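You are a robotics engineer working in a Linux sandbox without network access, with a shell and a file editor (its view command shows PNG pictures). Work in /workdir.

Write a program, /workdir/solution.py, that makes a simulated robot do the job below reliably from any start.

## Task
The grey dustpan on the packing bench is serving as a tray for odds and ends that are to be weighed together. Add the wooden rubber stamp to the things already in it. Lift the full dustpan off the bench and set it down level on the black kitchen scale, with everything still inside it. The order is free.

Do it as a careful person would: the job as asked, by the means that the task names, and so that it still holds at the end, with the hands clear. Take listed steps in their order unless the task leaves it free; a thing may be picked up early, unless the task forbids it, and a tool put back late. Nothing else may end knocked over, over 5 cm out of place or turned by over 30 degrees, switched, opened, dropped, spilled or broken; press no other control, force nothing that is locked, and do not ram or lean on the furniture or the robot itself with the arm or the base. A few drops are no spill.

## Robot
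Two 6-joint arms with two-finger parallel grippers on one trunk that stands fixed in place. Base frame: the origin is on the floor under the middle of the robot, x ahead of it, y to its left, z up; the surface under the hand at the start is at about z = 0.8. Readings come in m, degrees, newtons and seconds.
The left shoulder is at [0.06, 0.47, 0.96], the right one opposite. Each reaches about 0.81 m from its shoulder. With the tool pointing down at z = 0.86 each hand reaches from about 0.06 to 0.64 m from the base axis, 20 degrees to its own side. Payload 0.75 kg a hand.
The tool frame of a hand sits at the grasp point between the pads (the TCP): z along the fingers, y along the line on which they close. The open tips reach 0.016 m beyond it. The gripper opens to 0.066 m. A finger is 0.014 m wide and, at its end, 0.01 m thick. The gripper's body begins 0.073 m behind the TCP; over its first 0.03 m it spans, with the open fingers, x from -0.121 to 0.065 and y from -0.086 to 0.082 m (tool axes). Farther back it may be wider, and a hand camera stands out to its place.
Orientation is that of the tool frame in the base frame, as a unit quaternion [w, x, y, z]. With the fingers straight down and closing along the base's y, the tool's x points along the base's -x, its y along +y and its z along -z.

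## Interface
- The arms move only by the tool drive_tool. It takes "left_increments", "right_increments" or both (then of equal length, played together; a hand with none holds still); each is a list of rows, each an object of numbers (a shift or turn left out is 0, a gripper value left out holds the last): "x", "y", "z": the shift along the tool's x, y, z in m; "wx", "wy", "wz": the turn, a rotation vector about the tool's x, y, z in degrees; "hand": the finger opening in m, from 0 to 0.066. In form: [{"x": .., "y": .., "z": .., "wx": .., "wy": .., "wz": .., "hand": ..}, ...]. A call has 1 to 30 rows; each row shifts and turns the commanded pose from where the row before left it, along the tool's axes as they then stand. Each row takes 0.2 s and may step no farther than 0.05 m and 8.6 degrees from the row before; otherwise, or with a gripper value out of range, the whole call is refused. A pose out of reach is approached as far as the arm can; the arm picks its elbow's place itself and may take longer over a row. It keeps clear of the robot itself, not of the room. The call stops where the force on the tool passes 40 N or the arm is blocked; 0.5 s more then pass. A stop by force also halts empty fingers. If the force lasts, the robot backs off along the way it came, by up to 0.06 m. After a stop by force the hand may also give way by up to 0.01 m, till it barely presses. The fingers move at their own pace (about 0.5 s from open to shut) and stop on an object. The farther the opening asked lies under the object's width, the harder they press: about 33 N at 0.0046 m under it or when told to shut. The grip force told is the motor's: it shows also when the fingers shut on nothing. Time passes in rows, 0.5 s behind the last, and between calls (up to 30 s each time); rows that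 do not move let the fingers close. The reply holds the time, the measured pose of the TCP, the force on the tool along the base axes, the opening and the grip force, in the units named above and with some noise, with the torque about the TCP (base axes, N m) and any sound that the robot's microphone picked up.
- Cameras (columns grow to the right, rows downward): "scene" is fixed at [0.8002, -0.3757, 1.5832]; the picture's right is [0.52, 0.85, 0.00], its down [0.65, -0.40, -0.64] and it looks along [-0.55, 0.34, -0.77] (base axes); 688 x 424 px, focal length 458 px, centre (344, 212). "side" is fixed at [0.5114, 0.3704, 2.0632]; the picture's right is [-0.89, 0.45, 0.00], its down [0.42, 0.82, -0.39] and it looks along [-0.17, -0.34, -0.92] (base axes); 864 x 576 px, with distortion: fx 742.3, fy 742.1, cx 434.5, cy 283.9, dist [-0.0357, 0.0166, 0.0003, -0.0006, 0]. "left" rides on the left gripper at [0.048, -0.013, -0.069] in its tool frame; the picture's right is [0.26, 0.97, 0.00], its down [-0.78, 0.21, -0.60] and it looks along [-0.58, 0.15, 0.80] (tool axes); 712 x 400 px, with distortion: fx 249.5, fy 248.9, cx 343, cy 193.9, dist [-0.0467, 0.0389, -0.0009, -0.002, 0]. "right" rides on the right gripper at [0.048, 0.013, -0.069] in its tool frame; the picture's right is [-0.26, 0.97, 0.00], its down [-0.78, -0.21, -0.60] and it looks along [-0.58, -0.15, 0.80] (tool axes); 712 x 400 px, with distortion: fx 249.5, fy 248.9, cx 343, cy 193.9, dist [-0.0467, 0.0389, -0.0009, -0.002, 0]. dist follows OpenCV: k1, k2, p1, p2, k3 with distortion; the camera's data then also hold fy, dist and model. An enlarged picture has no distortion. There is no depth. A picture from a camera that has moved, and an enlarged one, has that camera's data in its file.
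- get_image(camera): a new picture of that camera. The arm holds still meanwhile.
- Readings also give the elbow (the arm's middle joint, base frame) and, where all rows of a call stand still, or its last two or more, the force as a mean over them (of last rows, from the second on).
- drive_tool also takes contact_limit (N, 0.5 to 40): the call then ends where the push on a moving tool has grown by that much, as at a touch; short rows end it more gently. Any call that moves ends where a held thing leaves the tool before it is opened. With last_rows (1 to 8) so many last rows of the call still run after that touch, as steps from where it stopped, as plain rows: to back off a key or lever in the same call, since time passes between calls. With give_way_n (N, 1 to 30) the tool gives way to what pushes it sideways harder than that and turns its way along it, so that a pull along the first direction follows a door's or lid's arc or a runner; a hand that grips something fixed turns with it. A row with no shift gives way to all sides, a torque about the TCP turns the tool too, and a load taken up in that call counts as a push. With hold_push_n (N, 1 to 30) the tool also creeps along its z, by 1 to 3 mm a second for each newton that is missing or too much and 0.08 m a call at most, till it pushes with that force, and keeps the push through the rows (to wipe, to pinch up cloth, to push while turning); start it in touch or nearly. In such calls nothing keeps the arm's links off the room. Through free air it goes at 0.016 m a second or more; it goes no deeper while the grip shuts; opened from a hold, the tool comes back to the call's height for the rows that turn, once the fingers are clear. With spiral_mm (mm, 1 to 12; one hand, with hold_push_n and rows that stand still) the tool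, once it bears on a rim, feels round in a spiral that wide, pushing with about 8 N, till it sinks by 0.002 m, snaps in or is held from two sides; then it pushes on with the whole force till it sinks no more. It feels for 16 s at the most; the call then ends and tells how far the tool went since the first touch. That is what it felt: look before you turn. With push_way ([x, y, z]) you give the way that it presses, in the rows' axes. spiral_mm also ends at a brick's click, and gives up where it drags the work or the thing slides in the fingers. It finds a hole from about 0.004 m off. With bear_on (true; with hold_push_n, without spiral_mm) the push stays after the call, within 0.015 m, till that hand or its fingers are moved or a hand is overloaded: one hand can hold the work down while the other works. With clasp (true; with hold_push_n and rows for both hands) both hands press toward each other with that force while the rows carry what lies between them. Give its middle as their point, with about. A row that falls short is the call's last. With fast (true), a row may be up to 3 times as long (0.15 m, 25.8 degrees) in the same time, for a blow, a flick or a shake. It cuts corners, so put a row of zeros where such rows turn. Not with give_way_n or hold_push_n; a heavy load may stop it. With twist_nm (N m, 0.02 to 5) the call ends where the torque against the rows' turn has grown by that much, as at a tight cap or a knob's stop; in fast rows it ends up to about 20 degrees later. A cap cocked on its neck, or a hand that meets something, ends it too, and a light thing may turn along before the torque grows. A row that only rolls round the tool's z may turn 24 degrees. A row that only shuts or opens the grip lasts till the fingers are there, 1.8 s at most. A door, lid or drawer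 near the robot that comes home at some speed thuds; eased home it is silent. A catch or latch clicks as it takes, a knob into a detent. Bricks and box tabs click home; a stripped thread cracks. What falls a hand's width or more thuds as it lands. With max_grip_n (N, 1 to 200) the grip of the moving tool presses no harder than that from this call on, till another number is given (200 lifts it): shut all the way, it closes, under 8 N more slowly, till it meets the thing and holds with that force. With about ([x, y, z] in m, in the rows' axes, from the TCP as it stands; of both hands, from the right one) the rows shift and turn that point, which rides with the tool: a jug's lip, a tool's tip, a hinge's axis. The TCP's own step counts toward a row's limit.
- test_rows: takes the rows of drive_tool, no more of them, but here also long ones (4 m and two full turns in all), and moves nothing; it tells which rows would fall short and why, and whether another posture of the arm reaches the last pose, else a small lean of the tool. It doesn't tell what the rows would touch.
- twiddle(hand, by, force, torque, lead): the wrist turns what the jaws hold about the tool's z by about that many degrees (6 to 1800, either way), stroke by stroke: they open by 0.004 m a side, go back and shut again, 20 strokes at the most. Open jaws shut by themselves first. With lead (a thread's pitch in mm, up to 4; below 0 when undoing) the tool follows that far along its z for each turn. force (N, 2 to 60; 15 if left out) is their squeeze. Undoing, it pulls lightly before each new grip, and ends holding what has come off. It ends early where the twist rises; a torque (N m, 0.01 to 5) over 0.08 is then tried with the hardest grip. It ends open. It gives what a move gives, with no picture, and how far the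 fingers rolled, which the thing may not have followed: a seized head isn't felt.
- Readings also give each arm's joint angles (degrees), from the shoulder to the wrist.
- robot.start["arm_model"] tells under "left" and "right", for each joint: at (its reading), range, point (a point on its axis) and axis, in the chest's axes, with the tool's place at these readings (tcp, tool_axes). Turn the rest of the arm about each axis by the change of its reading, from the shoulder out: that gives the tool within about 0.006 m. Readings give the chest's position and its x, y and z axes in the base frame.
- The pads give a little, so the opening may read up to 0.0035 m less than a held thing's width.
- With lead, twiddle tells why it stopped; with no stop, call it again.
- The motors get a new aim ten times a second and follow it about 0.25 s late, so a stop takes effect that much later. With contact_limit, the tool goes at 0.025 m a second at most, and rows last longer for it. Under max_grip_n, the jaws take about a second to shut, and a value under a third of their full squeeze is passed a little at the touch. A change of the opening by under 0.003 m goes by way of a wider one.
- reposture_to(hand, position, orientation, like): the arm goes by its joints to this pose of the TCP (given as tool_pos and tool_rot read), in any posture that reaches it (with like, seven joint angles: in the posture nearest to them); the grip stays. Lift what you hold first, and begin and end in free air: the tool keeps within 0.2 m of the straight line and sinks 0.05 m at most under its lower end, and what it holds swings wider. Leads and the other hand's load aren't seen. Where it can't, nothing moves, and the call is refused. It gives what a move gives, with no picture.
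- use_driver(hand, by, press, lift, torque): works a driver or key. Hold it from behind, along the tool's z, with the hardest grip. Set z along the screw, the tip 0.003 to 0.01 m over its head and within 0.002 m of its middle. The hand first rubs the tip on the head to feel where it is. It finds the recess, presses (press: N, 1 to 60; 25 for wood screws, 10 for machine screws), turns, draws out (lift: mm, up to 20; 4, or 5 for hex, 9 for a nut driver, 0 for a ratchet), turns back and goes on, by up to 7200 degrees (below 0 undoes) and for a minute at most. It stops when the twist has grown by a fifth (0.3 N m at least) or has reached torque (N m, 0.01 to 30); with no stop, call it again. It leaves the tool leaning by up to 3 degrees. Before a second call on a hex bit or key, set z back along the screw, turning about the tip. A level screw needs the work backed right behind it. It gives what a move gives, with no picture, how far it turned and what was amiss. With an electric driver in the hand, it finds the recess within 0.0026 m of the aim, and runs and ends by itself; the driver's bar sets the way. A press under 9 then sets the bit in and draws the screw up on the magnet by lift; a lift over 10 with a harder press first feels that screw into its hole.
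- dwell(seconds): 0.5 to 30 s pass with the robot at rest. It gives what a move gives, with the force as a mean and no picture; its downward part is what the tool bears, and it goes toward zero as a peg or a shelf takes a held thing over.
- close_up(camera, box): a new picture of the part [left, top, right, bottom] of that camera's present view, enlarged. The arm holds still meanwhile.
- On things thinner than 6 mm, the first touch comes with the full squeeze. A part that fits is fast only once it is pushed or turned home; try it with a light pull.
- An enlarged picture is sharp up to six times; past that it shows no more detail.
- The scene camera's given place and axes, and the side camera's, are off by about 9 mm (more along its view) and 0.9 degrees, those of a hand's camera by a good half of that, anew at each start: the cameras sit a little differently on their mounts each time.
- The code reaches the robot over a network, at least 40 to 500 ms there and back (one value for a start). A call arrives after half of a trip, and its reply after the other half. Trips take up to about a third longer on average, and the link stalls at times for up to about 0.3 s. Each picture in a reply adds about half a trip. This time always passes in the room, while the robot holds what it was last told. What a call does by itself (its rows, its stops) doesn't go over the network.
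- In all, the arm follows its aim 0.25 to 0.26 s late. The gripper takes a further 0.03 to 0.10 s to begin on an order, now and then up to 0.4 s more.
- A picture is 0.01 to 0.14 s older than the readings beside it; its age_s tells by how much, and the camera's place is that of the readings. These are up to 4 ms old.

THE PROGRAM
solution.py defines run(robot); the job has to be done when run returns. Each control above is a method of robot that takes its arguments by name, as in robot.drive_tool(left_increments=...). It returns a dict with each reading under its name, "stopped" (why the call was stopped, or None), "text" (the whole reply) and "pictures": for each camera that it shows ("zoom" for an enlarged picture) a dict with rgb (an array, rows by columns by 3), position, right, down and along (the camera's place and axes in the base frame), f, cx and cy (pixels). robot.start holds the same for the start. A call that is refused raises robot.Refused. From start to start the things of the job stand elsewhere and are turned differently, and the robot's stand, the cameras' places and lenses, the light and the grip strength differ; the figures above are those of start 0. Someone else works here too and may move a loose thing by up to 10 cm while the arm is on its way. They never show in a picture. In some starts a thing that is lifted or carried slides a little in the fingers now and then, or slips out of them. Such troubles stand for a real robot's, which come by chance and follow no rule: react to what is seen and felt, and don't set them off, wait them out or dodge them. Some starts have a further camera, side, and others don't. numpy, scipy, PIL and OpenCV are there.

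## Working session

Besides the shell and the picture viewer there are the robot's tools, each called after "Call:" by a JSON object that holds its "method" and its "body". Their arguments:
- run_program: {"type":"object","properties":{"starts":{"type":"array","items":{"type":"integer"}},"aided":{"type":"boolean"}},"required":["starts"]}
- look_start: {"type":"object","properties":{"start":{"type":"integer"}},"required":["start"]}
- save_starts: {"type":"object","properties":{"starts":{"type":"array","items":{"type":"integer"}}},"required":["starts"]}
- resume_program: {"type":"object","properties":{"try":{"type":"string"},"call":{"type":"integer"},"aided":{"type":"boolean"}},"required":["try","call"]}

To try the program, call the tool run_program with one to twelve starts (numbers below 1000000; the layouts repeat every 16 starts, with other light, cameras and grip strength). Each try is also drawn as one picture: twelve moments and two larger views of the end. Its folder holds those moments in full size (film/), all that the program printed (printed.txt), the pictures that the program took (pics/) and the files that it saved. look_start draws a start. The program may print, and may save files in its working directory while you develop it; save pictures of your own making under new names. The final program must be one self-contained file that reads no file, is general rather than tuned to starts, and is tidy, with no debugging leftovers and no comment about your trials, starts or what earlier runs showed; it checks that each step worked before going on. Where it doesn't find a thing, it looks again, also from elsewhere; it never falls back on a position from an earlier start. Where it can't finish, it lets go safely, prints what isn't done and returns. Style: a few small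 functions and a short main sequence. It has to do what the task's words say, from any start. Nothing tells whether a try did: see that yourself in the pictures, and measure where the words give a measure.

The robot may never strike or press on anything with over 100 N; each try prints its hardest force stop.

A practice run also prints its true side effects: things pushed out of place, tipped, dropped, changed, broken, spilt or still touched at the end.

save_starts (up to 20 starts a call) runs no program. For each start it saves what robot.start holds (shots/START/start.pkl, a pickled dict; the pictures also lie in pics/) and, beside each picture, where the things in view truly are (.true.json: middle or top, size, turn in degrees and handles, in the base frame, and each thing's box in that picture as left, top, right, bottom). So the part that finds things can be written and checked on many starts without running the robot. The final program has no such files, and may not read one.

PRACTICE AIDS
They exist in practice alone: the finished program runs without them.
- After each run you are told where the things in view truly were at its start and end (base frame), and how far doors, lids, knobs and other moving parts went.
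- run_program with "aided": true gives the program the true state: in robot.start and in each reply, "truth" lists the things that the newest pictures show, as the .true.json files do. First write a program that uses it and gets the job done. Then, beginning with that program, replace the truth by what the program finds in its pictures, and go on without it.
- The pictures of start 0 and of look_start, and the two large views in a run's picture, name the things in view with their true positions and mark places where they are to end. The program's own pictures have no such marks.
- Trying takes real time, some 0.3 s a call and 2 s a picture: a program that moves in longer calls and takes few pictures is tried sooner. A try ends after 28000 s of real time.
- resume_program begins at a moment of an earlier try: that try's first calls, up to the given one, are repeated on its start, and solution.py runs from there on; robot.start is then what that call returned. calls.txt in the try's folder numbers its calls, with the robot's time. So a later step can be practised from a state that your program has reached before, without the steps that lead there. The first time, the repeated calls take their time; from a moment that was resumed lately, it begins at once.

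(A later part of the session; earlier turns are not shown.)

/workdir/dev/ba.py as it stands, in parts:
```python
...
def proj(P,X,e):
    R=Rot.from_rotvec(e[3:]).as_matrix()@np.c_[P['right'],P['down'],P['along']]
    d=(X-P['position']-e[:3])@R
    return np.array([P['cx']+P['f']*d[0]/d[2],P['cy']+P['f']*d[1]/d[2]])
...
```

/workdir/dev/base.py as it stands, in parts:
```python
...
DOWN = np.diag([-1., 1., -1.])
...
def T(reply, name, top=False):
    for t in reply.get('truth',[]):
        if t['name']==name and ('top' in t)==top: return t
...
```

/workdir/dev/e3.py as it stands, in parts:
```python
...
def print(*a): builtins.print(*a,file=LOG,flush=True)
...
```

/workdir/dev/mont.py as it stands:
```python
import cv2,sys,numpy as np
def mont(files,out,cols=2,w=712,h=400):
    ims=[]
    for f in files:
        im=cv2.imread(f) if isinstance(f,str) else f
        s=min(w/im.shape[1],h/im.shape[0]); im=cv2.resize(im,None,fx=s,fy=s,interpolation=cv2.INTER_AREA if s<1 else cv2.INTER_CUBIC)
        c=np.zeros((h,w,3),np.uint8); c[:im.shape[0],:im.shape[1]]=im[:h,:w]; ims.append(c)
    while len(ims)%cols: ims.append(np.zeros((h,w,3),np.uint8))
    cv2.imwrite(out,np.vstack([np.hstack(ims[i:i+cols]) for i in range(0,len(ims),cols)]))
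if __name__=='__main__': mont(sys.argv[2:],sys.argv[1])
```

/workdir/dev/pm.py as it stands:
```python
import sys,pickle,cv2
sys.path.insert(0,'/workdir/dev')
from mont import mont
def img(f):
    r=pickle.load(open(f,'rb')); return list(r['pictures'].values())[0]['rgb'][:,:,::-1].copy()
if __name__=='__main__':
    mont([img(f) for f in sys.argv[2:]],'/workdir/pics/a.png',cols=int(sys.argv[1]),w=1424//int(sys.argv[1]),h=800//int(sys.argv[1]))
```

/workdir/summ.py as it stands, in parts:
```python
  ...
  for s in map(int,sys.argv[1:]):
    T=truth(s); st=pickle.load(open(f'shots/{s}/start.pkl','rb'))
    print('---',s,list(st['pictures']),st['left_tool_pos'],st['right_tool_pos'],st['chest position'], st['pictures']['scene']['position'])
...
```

View /workdir/pics/a.png

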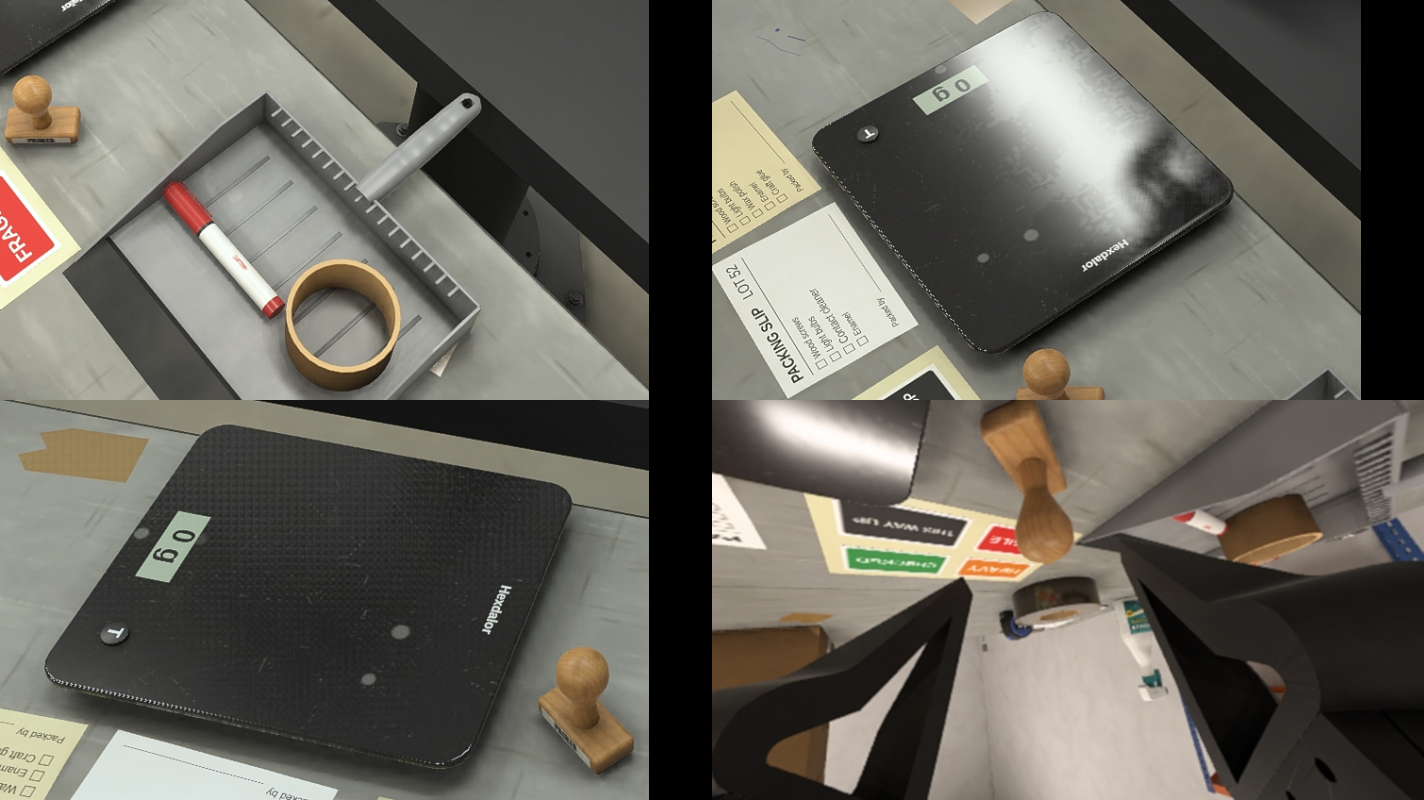

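```bash
cd /workdir
python3 - <<'E'
import sys; sys.path.insert(0,'dev')
from pm import *
import numpy as np
a=img('runs/004_start4/r17_rightpan.pkl'); b=img('runs/004_start4/r19_rightfing.pkl')
g=lambda im:(255*(im/255.)**0.55).astype(np.uint8)
s=img('runs/004_start7/r04_scenestamp.pkl'); s2=img('runs/004_start10/r04_scenestamp.pkl')
mont([g(a),g(b),g(a[100:230,220:500]),np.hstack([s[:,170:520],s2[:,170:520]])],'pics/a.png')
E
```

```text
(no output)
```

View /workdir/pics/a.png

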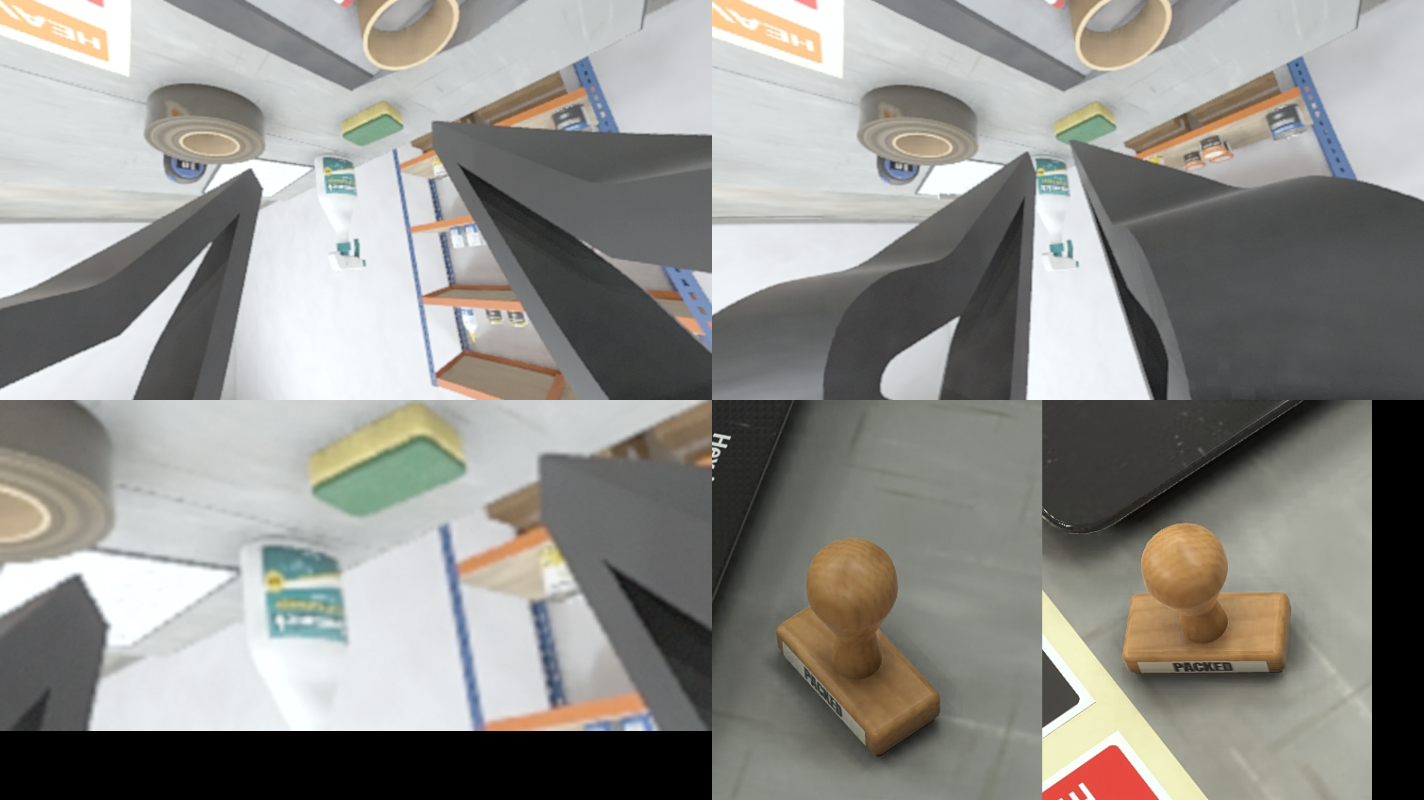

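```bash
cd /workdir; cat > dev/geom.py <<'E'
import cv2
import numpy as np
from scipy.spatial import ConvexHull
from scipy.spatial.transform import Rotation


# ---------------------------------------------------------------- poses (4 x 4 matrices)

def shift(x=0.0, y=0.0, z=0.0):
    pose = np.eye(4)
    pose[:3, 3] = x, y, z
    return pose


def turn(x=0.0, y=0.0, z=0.0):
    """A turn by a rotation vector in degrees."""
    pose = np.eye(4)
    pose[:3, :3] = Rotation.from_rotvec([x, y, z], degrees=True).as_matrix()
    return pose


def placed(position, axes):
    """The pose with this position and the axes of another pose."""
    pose = axes.copy()
    pose[:3, 3] = position
    return pose


def apply(pose, points):
    return np.asarray(points) @ pose[:3, :3].T + pose[:3, 3]


def nudge(pose, step):
    """Shift (m) and turn (degrees) a pose about its own origin, along the base axes."""
    return placed(pose[:3, 3] + step[:3], turn(*step[3:]) @ pose)


def gap(start, end):
    """The nudge that takes one pose to another."""
    spin = Rotation.from_matrix(end[:3, :3] @ start[:3, :3].T).as_rotvec(degrees=True)
    return np.r_[end[:3, 3] - start[:3, 3], spin]


def yaw(pose):
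    return np.degrees(np.arctan2(pose[1, 0], pose[0, 0]))


def tilt(pose):
    return np.degrees(np.arccos(np.clip(pose[2, 2], -1, 1)))


inv = np.linalg.inv
norm = np.linalg.norm
E
cat > dev/vision.py <<'E'
# ---------------------------------------------------------------- shapes made of convex parts

class Part:
    """A convex solid with sample points along its edges. It looks brighter (contrast 1) or darker (-1)
    than what is around it, or either (0); with contrast None it only hides other parts."""

    def __init__(self, corners, contrast=0, spacing=0.005):
        hull = ConvexHull(corners)
        self.corners, self.planes, self.contrast = hull.points, hull.equations, contrast
        samples = []
        for face, (ends, neighbours) in enumerate(zip(hull.simplices, hull.neighbors)):
            for k, other in enumerate(neighbours):
                if other > face and self.planes[face, :3] @ self.planes[other, :3] < 0.9999:
                    a, b = hull.points[np.delete(ends, k)]
                    n = int(np.ceil(norm(b - a) / spacing))
                    samples += [[*(a + (b - a) * (i + 0.5) / n), *((b - a) / n), face, other] for i in range(n)]
        samples = np.array(samples)
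        self.points, self.steps, self.faces = samples[:, :3], samples[:, 3:6], samples[:, 6:].astype(int)

    def rim(self, eye):
        """Points of the outline seen from the eye, with their lengths of edge and outward normals."""
        facing = self.planes @ [*eye, 1] > 0
        on = facing[self.faces[:, 0]] != facing[self.faces[:, 1]]
        normals = np.cross(self.steps[on], self.points[on] - eye)
        outward = self.planes[self.faces[on], :3].sum(axis=1)
        return self.points[on], normals * np.sign((normals * outward).sum(axis=1, keepdims=True))

    def hides(self, eye, points, depth):
        """Which of the rays from the eye to the points, cut to this share of their length, hit the part."""
        slope = (points - eye) @ self.planes[:, :3].T
        with np.errstate(divide='ignore', invalid='ignore'):
            meet = -(self.planes @ [*eye, 1]) / slope
        enter = np.where(slope < 0, meet, 0).max(axis=1)
        leave = np.where(slope > 0, meet, np.inf).min(axis=1)
        return enter < np.minimum(leave, depth)


def box(xs, ys, zs):
    return [(x, y, z) for x in xs for y in ys for z in zs]


def rounded_box(half_x, half_y, radius, zs):
    angles = np.radians(np.arange(0, 360, 15) + 7.5)
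    return [(np.sign(c) * (half_x - radius) + radius * c, np.sign(s) * (half_y - radius) + radius * s, z)
            for c, s in zip(np.cos(angles), np.sin(angles)) for z in zs]


def lathe(profile, sides=24):
    """A body turned about the z axis from (radius, z) pairs."""
    angles = np.linspace(0, 2 * np.pi, sides, endpoint=False)
    return np.array([(r * np.cos(a), r * np.sin(a), z) for r, z in profile for a in angles])


class Shape:
    """Parts in a frame of their own, and the channel of a picture in which their outline shows.
    Where that channel is a colour, only the outer outline of the whole shows."""

    def __init__(self, parts, channel='light'):
        self.parts, self.channel = parts, channel

    def outline(self, eye):
        """Visible outline points, the normals of their planes of sight, and their contrasts."""
        depth = 0.99 if self.channel == 'light' else np.inf
        rims = [(i, *part.rim(eye)) for i, part in enumerate(self.parts) if part.contrast is not None]
        owner = np.concatenate([[i] * len(points) for i, points, _ in rims]).astype(int)
        points, normals = (np.concatenate([rim[k] for rim in rims]) for k in (1, 2))
        seen = ~np.any([part.hides(eye, points, depth) & (owner != i) for i, part in enumerate(self.parts)], axis=0)
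        return points[seen], normals[seen], np.array([self.parts[i].contrast for i in owner[seen]])


# ---------------------------------------------------------------- finding shapes in pictures

class View:
    """An undistorted picture with its camera's pose (x right, y down, z along)."""

    def __init__(self, picture):
        self.focal = np.array([picture['f'], picture.get('fy', picture['f'])])
        self.centre = np.array([picture['cx'], picture['cy']])
        self.pose = shift(*picture['position'])
        axes = np.c_[picture['right'], picture['down'], picture['along']]
        self.pose[:3, :3] = Rotation.from_matrix(axes).as_matrix()
        rgb = np.asarray(picture['rgb'], np.uint8)
        self.usable = np.ones(rgb.shape[:2], np.uint8)
        if picture.get('dist') is not None:
            lens = np.array([[self.focal[0], 0, self.centre[0]], [0, self.focal[1], self.centre[1]], [0, 0, 1]])
            rgb, self.usable = (cv2.undistort(im, lens, np.array(picture['dist'], float)) for im in (rgb, self.usable))
        self.usable = cv2.erode(self.usable, np.ones((7, 7), np.uint8), borderValue=0)
        self.rgb = rgb
        self.channels = colour_channels(rgb)

    def project(self, points):
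        local = apply(inv(self.pose), points)
        return self.centre + self.focal * local[..., :2] / np.maximum(local[..., 2:], 1e-3)

    def shows(self, pixels):
        return sample(self.usable, pixels, cv2.INTER_NEAREST) > 0

    def outline(self, shape, pose):
        """A shape's outline in this picture: points (base frame), pixels, pixel normals, contrasts, weights."""
        points, normals, contrast = shape.outline(apply(inv(pose), self.pose[:3, 3]))
        points = apply(pose, points)
        pixels = self.project(points)
        normals = (normals @ pose[:3, :3].T @ self.pose[:3, :3])[:, :2]
        size = norm(normals, axis=1)
        weights = size / np.maximum(norm(points - self.pose[:3, 3], axis=1), 0.02)
        shown = self.shows(pixels) & (size > 0)
        return points[shown], pixels[shown], normals[shown] / size[shown, None], contrast[shown], weights[shown] / weights.sum()


def sample(image, pixels, mode=cv2.INTER_LINEAR):
    grid = np.clip(pixels, -1e4, 1e4).astype(np.float32).reshape(len(pixels), -1, 2)
    return cv2.remap(image, grid, None, mode).reshape(pixels.shape[:-1])


def colour_channels(rgb):
    """Brightness and the likeness to the stamp's wood, scaled so that a clear edge is a step of about one."""
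    logs = np.log(cv2.GaussianBlur(rgb.astype(np.float32), (0, 0), 0.7) + 12)
    warm, green = logs[..., 0] - logs[..., 2], logs[..., 1] - (logs[..., 0] + logs[..., 2]) / 2
    grey = (np.abs(warm) < 0.35) & (logs[..., 1] > 4.3)
    warm, green = warm - np.median(warm[grey]), green - np.median(green[grey])
    wood = np.clip(warm / 0.6, 0, 1) * np.clip(2 - np.abs(green - 0.03) / 0.09, 0, 1)
    return {'light': logs.mean(axis=2) / 0.15, 'wood': wood * 2}


def edge_strength(view, shape, pixels, normals, contrast, offsets):
    """How much the picture looks like the shape's edge at these offsets along each normal, from 0 to 1."""
    image = view.channels[shape.channel]
    spots = pixels[:, None] + normals[:, None] * offsets[:, None]
    across, along = normals[:, None] * 1.0, normals[:, None, ::-1] * [1.0, -1.0]
    step = sum(sample(image, spots - across + k * along) - sample(image, spots + across + k * along) for k in (-1.5, 0, 1.5)) / 3
    side = sample(image, spots + along) - sample(image, spots - along)
    step = np.where(contrast[:, None] == 0, np.abs(step), step * contrast[:, None])
    step = np.maximum(step - np.abs(side), 0) * view.shows(spots)
    return step / (step + 0.35)


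def match(view, shape, pose):
    """The share of the shape's visible outline that lies on edges of the picture."""
    _, pixels, normals, contrast, weights = view.outline(shape, pose)
    if weights.sum() < 0.15:
        return 0.0
    strength = edge_strength(view, shape, pixels, normals, contrast, np.array([-1.0, 0.0, 1.0])).max(axis=1)
    return float(strength @ weights / max(weights.sum(), 0.5))


def refine(view, shape, pose, spread, reaches=(12, 8, 5, 3, 2), prior=None):
    """Pull a pose onto the edges in the picture. It stays near the prior within about the spread (a nudge)."""
    prior = pose if prior is None else prior
    for reach in reaches:
        points, pixels, normals, contrast, weights = view.outline(shape, pose)
        if len(points) < 12:
            break
        offsets = np.arange(-reach - 1, reach + 1.1, 0.5)
        strength = edge_strength(view, shape, pixels, normals, contrast, offsets)
        peak = (strength >= np.roll(strength, 1, 1)) & (strength >= np.roll(strength, -1, 1))
        strength = strength ** 2 * peak
        arms = points - pose[:3, 3]
        motions = [np.broadcast_to(axis, arms.shape) for axis in np.eye(3)] + [np.cross(np.radians(axis), arms) for axis in np.eye(3)]
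        slopes = np.stack([((view.project(points + 1e-4 * m) - pixels) * normals).sum(axis=1) / 1e-4 for m in motions], axis=1)
        trust = 40 * weights / weights.sum()
        step = np.zeros(6)
        for width in reach * np.array([0.6, 0.5, 0.4, 0.35, 0.3, 0.3]) + 0.3:
            votes = strength * np.exp(-0.5 * ((offsets - (slopes @ step)[:, None]) / width) ** 2)
            total = votes.sum(axis=1)
            weighted = slopes.T * trust * total / (total + 0.15) / width ** 2
            stiffness = 1 / np.asarray(spread) ** 2
            step = np.linalg.solve(weighted @ slopes + np.diag(stiffness),
                                   weighted @ (votes @ offsets / (total + 1e-9)) + stiffness * gap(pose, prior))
        pose = nudge(pose, step)
    return pose
E
cat > dev/models.py <<'E'
def fingers_shape(opening, tip_x=0.0065, base_x=0.016, base_y=0.02, tip_y=0.002, tip_z=0.016, inner=0.0):
    parts = []
    for side in (-1, 1):
        y = side * (opening / 2+inner)
        parts.append(Part(box((-tip_x, tip_x), (y, y + side * tip_y), [tip_z]) + box((-base_x, base_x), (y, y + side * base_y), [-0.03]), -1, 0.002))
        parts.append(Part(box((-base_x*1.05, base_x*1.05), (y-side*0.001, y + side * (base_y+0.001)), [-0.026,-0.04]), None))
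    return Shape(parts)

def pan_shape(back=-0.081, half=0.1225, h=0.047, knee=-0.04, end=0.122, endh=0.004, lip=0.0907, liph=0.005, t=0.003, rootz=0.037, tipz=0.055, r0=0.0095, r1=0.0115, r2=0.0095, mid=0.04, front=0.1335):
    parts = [Part(box([lip], (-half+t, half-t), (0, liph)) + box([front], (-half, half), (0, 0.001)), -1, 0.008),
             Part(box((back, back + t), (-half, half), (0, h)), 0, 0.008)]
    for ys in ((-half, t - half), (half - t, half)):
        parts.append(Part(box((back, knee), ys, (0, h)) + box([end], ys, (0, endh)), 0, 0.008))
    slope = np.degrees(np.arctan2(tipz - rootz, 0.128))
    parts.append(Part(apply(shift(back, 0, rootz) @ turn(y=slope - 90), lathe([(r0, 0), (r1, mid), (r1, 0.09), (r2, 0.12), (0.004, 0.129)], 16)), 0, 0.006))
    parts.append(Part(box((back, lip), (-half, half), (0, 0.002)), None))
    return Shape(parts)

def scale_shape(rad=0.022, z0=0.016, dx=0.0, dy=-0.106, hx=0.036, hy=0.0135):
    return Shape([Part(rounded_box(0.12, 0.14, rad, (z0, 0.024)), -1, 0.008),
                  Part(box((dx - hx, dx + hx), (dy - hy, dy + hy), (0.0239, 0.0245)), 1, 0.004)])

def stamp_shape(r=0.0165, n0=0.008, n1=0.007, nz=-0.027, top=-0.042, bot=-0.057, hx=0.031, hy=0.016, cone=0.0):
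    ball = [(r * np.sin(a), r * np.cos(a)) for a in np.radians(np.arange(8, 125, 14))] + [(n1 + cone, nz)]
    return Shape([Part(lathe(ball, 20), 1), Part(lathe([(n1, nz + 0.002), (n0, top)], 12), 1, 0.003),
                  Part(rounded_box(hx, hy, 0.003, (bot, top)), 1, 0.003)], 'wood')
E
cat > dev/tv.py <<'E'
import pickle,glob,sys,json,time
for f in ('geom','vision','models'): exec(open(f'/workdir/dev/{f}.py').read())
sys.path.insert(0,'/workdir/dev')
from mont import mont
np.set_printoptions(precision=4,suppress=True,linewidth=200)
def load(f): return pickle.load(open(f,'rb'))
def tool(r,h):
    q=r[h+'_tool_rot']; T=shift(*r[h+'_tool_pos']); T[:3,:3]=Rotation.from_quat([*q[1:],q[0]]).as_matrix(); return T
def draw(view,items,scale=1):
    im=(255*(view.rgb[:,:,::-1]/255.)**0.8).astype(np.uint8); im=cv2.resize(im,None,fx=scale,fy=scale,interpolation=cv2.INTER_CUBIC)
    for (shape,pose),col in zip(items,[(0,255,0),(0,0,255),(255,0,0),(255,0,255),(0,255,255)]):
        if pose is None: continue
        for p in view.outline(shape,pose)[1]: cv2.circle(im,tuple(np.round(((p+.5)*scale-.5)*8).astype(int)),8,col,-1,cv2.LINE_AA,3)
    return im
def true_poses(things):
    out={}
    for t in things:
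        if t['name']=='dustpan' and 'top' in t: out['pan']=shift(*t['top'][:2],t['top'][2]-0.005)@turn(z=t['yaw'])
        if t['name']=='kitchen scale': out['scale']=shift(*t['centre'][:2],0.8)@turn(z=t['yaw'])
        if t['name']=='rubber stamp': out['stamp']=shift(*t['handles'][0])@turn(z=t['yaw'])
    return out
def shot_truth(s):
    return true_poses([t for f in glob.glob(f'/workdir/shots/{s}/pics/*.true.json') for t in json.load(open(f))['things']])
E
cat > dev/t1.py <<'E'
exec(open('/workdir/dev/tv.py').read())
ims=[]
for f,h in [('runs/004_start4/r17_rightpan.pkl','right'),('runs/004_start7/r08_leftpan.pkl','left')]:
    r=load(f); v=View(r['pictures'][h]); T=tool(r,h); S=fingers_shape(r[h+'_gripper_width'])
    t=time.time(); P=refine(v,S,T,[.005]*3+[.5]*3,(40,25,12,6,3,2)); print(time.time()-t,gap(T,P),match(v,S,P))
    ims.append(draw(v,[(S,P),(S,T)]))
tp=true_poses(load('runs/004_start10/r00_start.pkl')['truth'])
for f,k,S in [('r02_scenepan','pan',pan_shape()),('r03_scenescale','scale',scale_shape()),('r04_scenestamp','stamp',stamp_shape()),('r05_sidepan','pan',pan_shape())]:
    v=View(load(f'runs/004_start10/{f}.pkl')['pictures']['zoom'])
    P=refine(v,S,tp[k],[.02,.02,.01,1,1,2],(40,25,12,6,3,2)); print(gap(tp[k],P),match(v,S,P))
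    ims.append(draw(v,[(S,P)]))
mont(ims,'pics/a.png')
E
python3 dev/t1.py
```

```text
Traceback (most recent call last):
  File "/workdir/dev/t1.py", line 4, in <module>
    r=load(f); v=View(r['pictures'][h]); T=tool(r,h); S=fingers_shape(r[h+'_gripper_width'])
                                           ~~~~^^^^^
  File "<string>", line 8, in tool
KeyError: 'right_tool_rot'
```

View /workdir/pics/a.png

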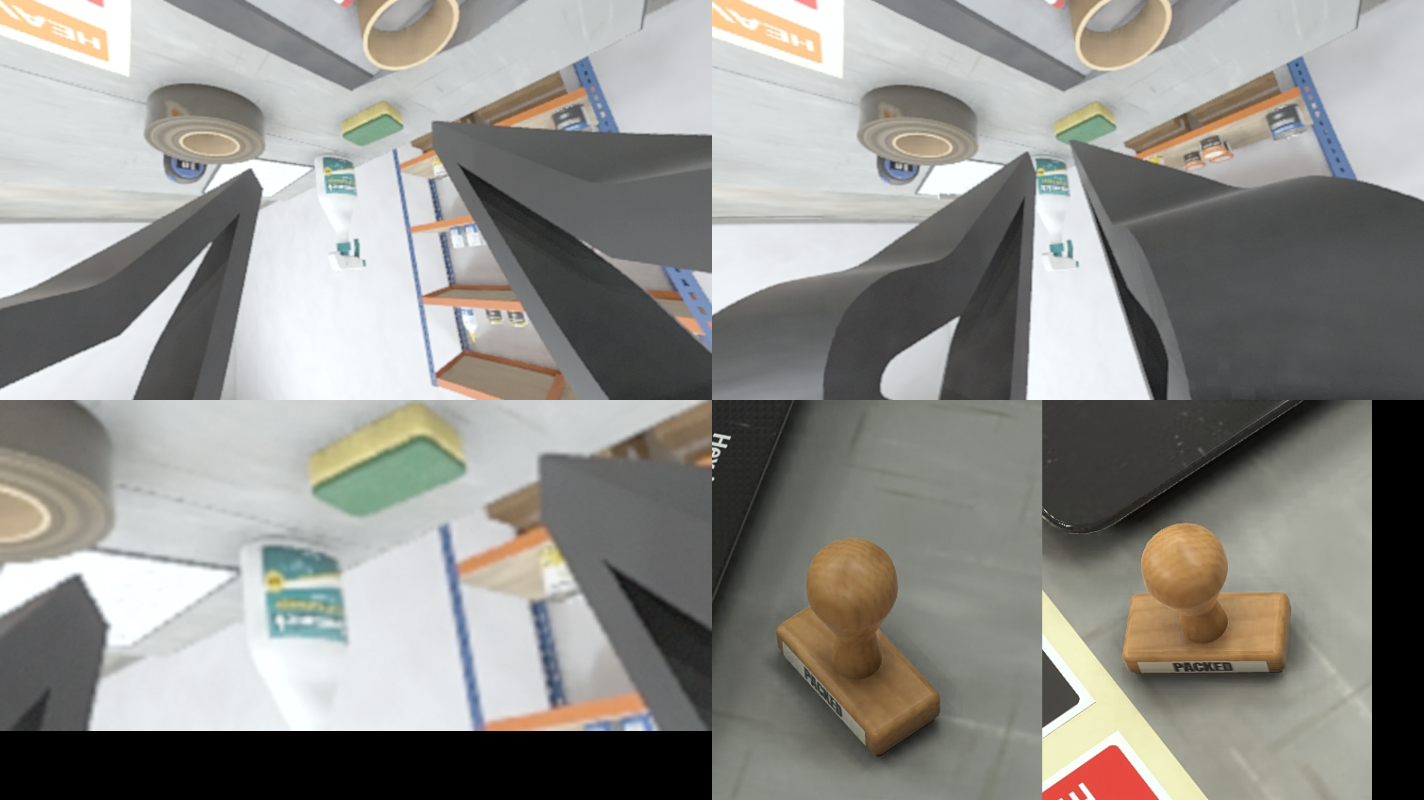

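```bash
cd /workdir; cat >> dev/tv.py <<'E'
def mount(h):
    st=load('/workdir/shots/0/start.pkl'); return inv(tool(st,h))@View(st['pictures'][h]).pose
MOUNT={h:mount(h) for h in('left','right')}
def handview(f):
    r=load(f); h=list(r['pictures'])[0]; v=View(r['pictures'][h]); return v,v.pose@inv(MOUNT[h]),h
E
sed -i "s/r=load(f); v=View(r\['pictures'\]\[h\]); T=tool(r,h); S=fingers_shape(r\[h+'_gripper_width'\])/v,T,h=handview(f); S=fingers_shape(0.066)/" dev/t1.py; python3 dev/t1.py
```

```text
0.05537128448486328 [-0.0093 -0.0084  0.0052 -0.3347 -0.9559 -0.559 ] 0.7875716936821905
0.03433680534362793 [-0.0039  0.0011  0.0086  0.5853 -0.7325  0.2731] 0.7799695058911641
[-0.0013 -0.0032  0.0046 -0.9033  0.0298  1.2288] 0.6770695933783297
[ 0.0039 -0.0101  0.0046 -1.5844  0.1939  1.1126] 0.6776103059058792
[ 0.0025 -0.0139 -0.0066  1.2825  0.2473  0.4565] 0.515253323847846
[-0.0088  0.0094 -0.0117  0.1658 -0.2518  0.2433] 0.7347609407378054
```

View /workdir/pics/a.png

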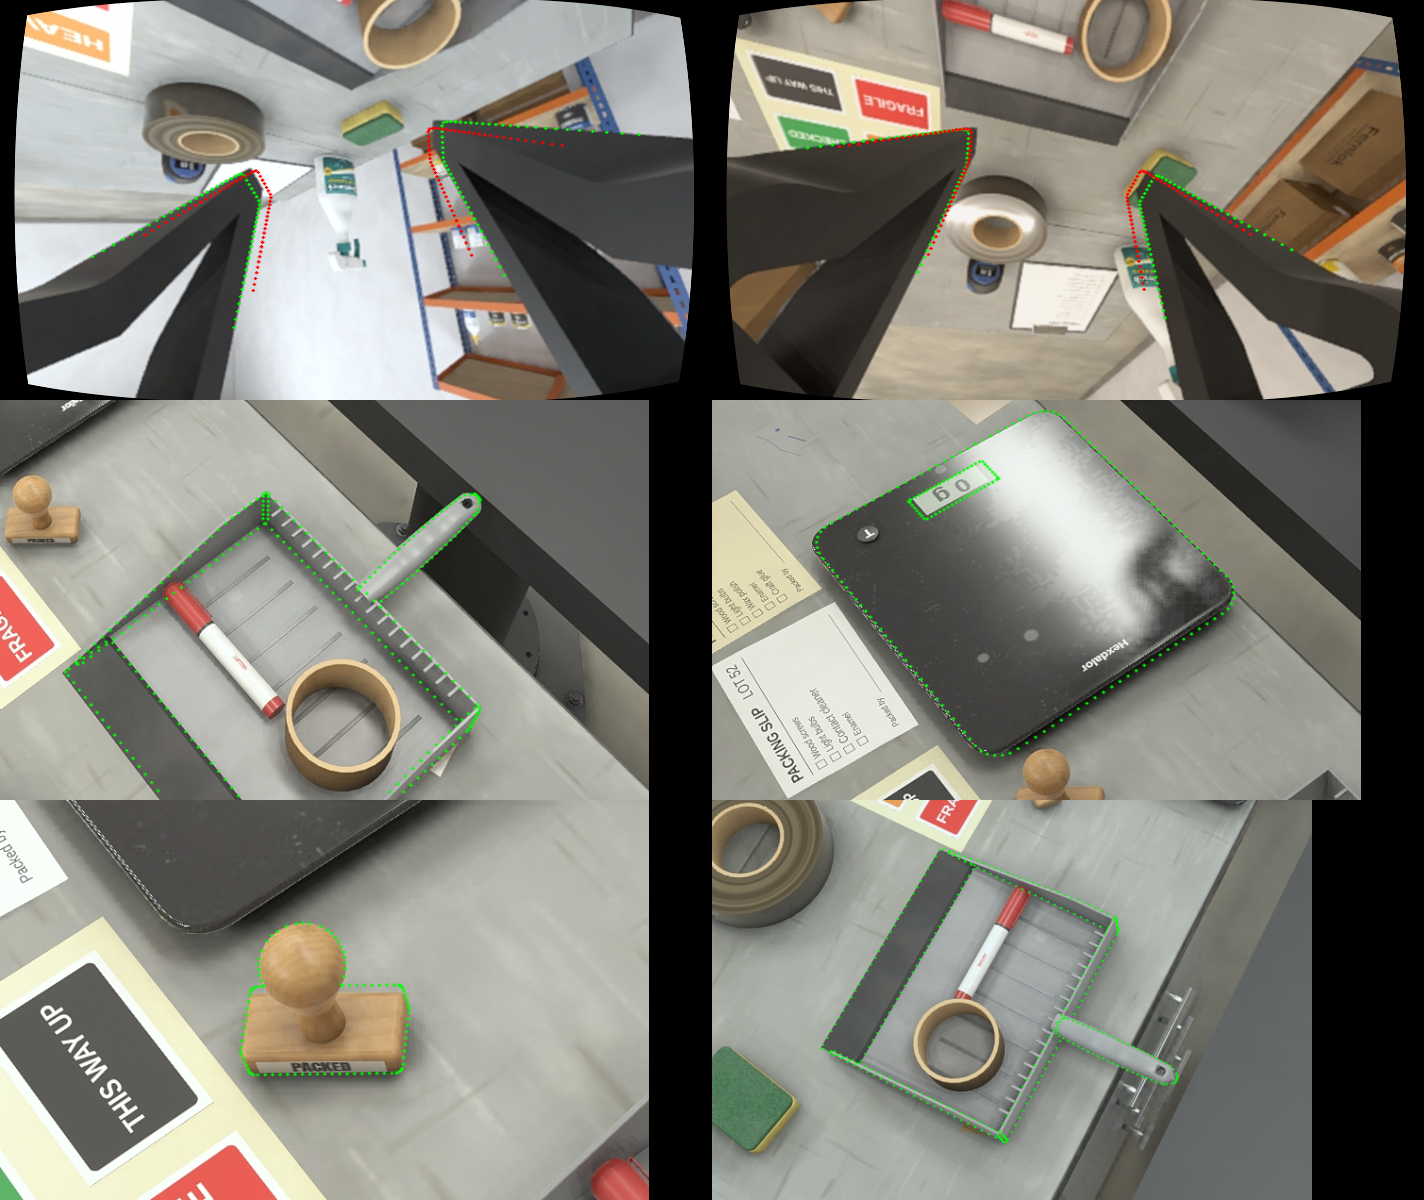

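```bash
cd /workdir; cat > dev/fitf.py <<'E'
exec(open('/workdir/dev/tv.py').read())
from scipy.optimize import least_squares
# finger outline = 3 straight edges per finger; extract sub-pixel edge points, then bundle-adjust shape + mounts
def shape2(w,p):
    parts=[]
    for side in(-1,1):
        y=side*(w/2+p[0]); 
        parts.append(Part(box((-p[1],p[1]),(y,y+side*p[2]),[0.016])+box((-p[3],p[3]),[y+side*p[6]],[-0.03])+box((-p[5],p[5]),[y+side*p[4]],[-0.03]),-1,0.002))
        parts.append(Part(box((-0.03,0.03),(y-side*0.002,y+side*0.03),[-0.024,-0.04]),None))
    return Shape(parts)
groups=[]
for s in (4,7,10):
    d=f'runs/004_start{s}/'
    for h,fs in(('left',['r08_leftpan','r09_leftfing','r10_leftfing']),('right',['r17_rightpan','r18_rightfing','r19_rightfing'])):
        groups.append([(*handview(d+f+'.pkl')[:2],w) for f,w in zip(fs,(0.066,0.04,0.015))])
p=np.array([-0.002,0.0045,0.002,0.016,0.02,0.016,0.0])
def fitall(p):
    out=[]
    for g in groups:
        v,T,w=g[0]; P=refine(v,shape2(w,p),T,[.005]*3+[.5]*3,(40,25,12,6,3,2)); out.append(gap(np.eye(4),inv(T)@P))
    return np.array(out)
E=fitall(p)
def lines(w,p):
    L=[]
    for side in(-1,1):
        y=side*(w/2+p[0])
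        L+=[([-p[1],y,.016],[-p[3],y+side*p[6],-.03]),([p[1],y+side*p[2],.016],[p[5],y+side*p[4],-.03]),([-p[1],y,.016],[p[1],y,.016]),([p[1],y,.016],[p[1],y+side*p[2],.016])]
    return np.array(L)
for it,reach in enumerate((12,8,5,3,2,2)):
    obs=[]
    for gi,g in enumerate(groups):
        for v,T,w in g:
            P=T@nudge(np.eye(4),E[gi])
            for li,(a,b) in enumerate(lines(w,p)):
                if li%4==3: continue
                ts=np.linspace(.05,.85,20) if li%4<2 else np.linspace(.25,.75,5)
                px=v.project(apply(P,a+ts[:,None]*(b-a))); t=px[-1]-px[0]; n=np.tile([-t[1],t[0]]/norm(t),(len(ts),1))
                off=np.arange(-reach,reach+.01,.2); st=edge_strength(v,Shape([]),px,n,np.zeros(len(ts)),off)
                k=st.argmax(1); ok=st.max(1)>.7
                obs.append((gi,v,T,w,li,(px+n*off[k,None])[ok]))
    def res(x):
        p=x[:7]; E=x[7:].reshape(-1,6); r=[]
        Ps=[nudge(np.eye(4),e) for e in E]; Ls={w:lines(w,p) for w in (0.066,0.04,0.015)}
        for gi,v,T,w,li,q in obs:
            a,b=v.project(apply(T@Ps[gi],Ls[w][li])); t=(b-a)/norm(b-a); r.append((q-a)@[-t[1],t[0]]*.5)
        return np.concatenate(r+[(E/([.005]*3+[.4]*3)).ravel()*.5,[(p[2]-.002)/.001,(p[3]-p[5])/0.002]])
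    s=least_squares(res,np.r_[p,E.ravel()],loss='soft_l1',f_scale=.3,x_scale=np.r_[[.001]*7,([.001]*3+[.3]*3)*len(E)],max_nfev=15)
    p=s.x[:7]; E=s.x[7:].reshape(-1,6); print(p,np.median(np.abs(s.fun))*2)
print(E)
out=[]
for s in range(20):
    st=load(f'shots/{s}/start.pkl')
    for h in('left','right'):
        v=View(st['pictures'][h]); T=tool(st,h); S=shape2(st[h+'_gripper_width'],p); P=refine(v,S,T,[.005]*3+[.5]*3,(40,25,12,6,3,2)); out.append([*gap(np.eye(4),inv(T)@P),match(v,S,P)])
out=np.array(out); print(out[:,6].round(2))
for k in(0,1): o=out[k::2]; o=o[o[:,6]>.75]; print(len(o),o.mean(0),o.std(0))
E
python3 dev/fitf.py
```

```text
[0.0002 0.0047 0.0018 0.0198 0.0215 0.0145 0.0039] 0.2443078851528906
[0.0001 0.0048 0.002  0.0217 0.0216 0.0145 0.0049] 0.2283506117830514
[0.0001 0.0047 0.002  0.0216 0.0217 0.0145 0.0049] 0.21059200107760667
[0.0001 0.0047 0.002  0.0215 0.0218 0.0144 0.0048] 0.20839292523603722
[0.0001 0.0048 0.002  0.0214 0.0219 0.0144 0.0048] 0.19949462794043404
[0.0001 0.0047 0.002  0.0214 0.0219 0.0144 0.0048] 0.20207410676047619
[[-0.0041 -0.0039  0.0003  0.2724 -0.116   0.1633]
 [ 0.0052  0.0007 -0.004   0.6063  0.1997 -0.4365]
 [ 0.0026  0.0025 -0.0004  0.5427 -0.138   0.4079]
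 [-0.0031 -0.0069  0.0045  0.139  -0.3599  0.1422]
 [-0.0038  0.0011  0.0038  0.3684  0.4761 -0.0715]
 [ 0.0038 -0.0006 -0.0029  0.5768  0.3465  0.1614]]
[0.8  0.76 0.88 0.75 0.83 0.79 0.76 0.79 0.88 0.77 0.88 0.75 0.84 0.82 0.86 0.77 0.91 0.53 0.81 0.73 0.89 0.73 0.83 0.79 0.9  0.73 0.91 0.85 0.8  0.8  0.88 0.74 0.91 0.81 0.88 0.82 0.85 0.72 0.82
 0.79]
20 [ 0.0026 -0.0007  0.0004  0.0773  0.5718  0.3235  0.8559] [0.0038 0.0028 0.0041 0.176  0.1697 0.218  0.0412]
13 [ 0.0036 -0.0003 -0.0002 -0.1526  0.2313 -0.3365  0.7941] [0.0036 0.0031 0.0047 0.2186 0.2478 0.2663 0.0255]
```

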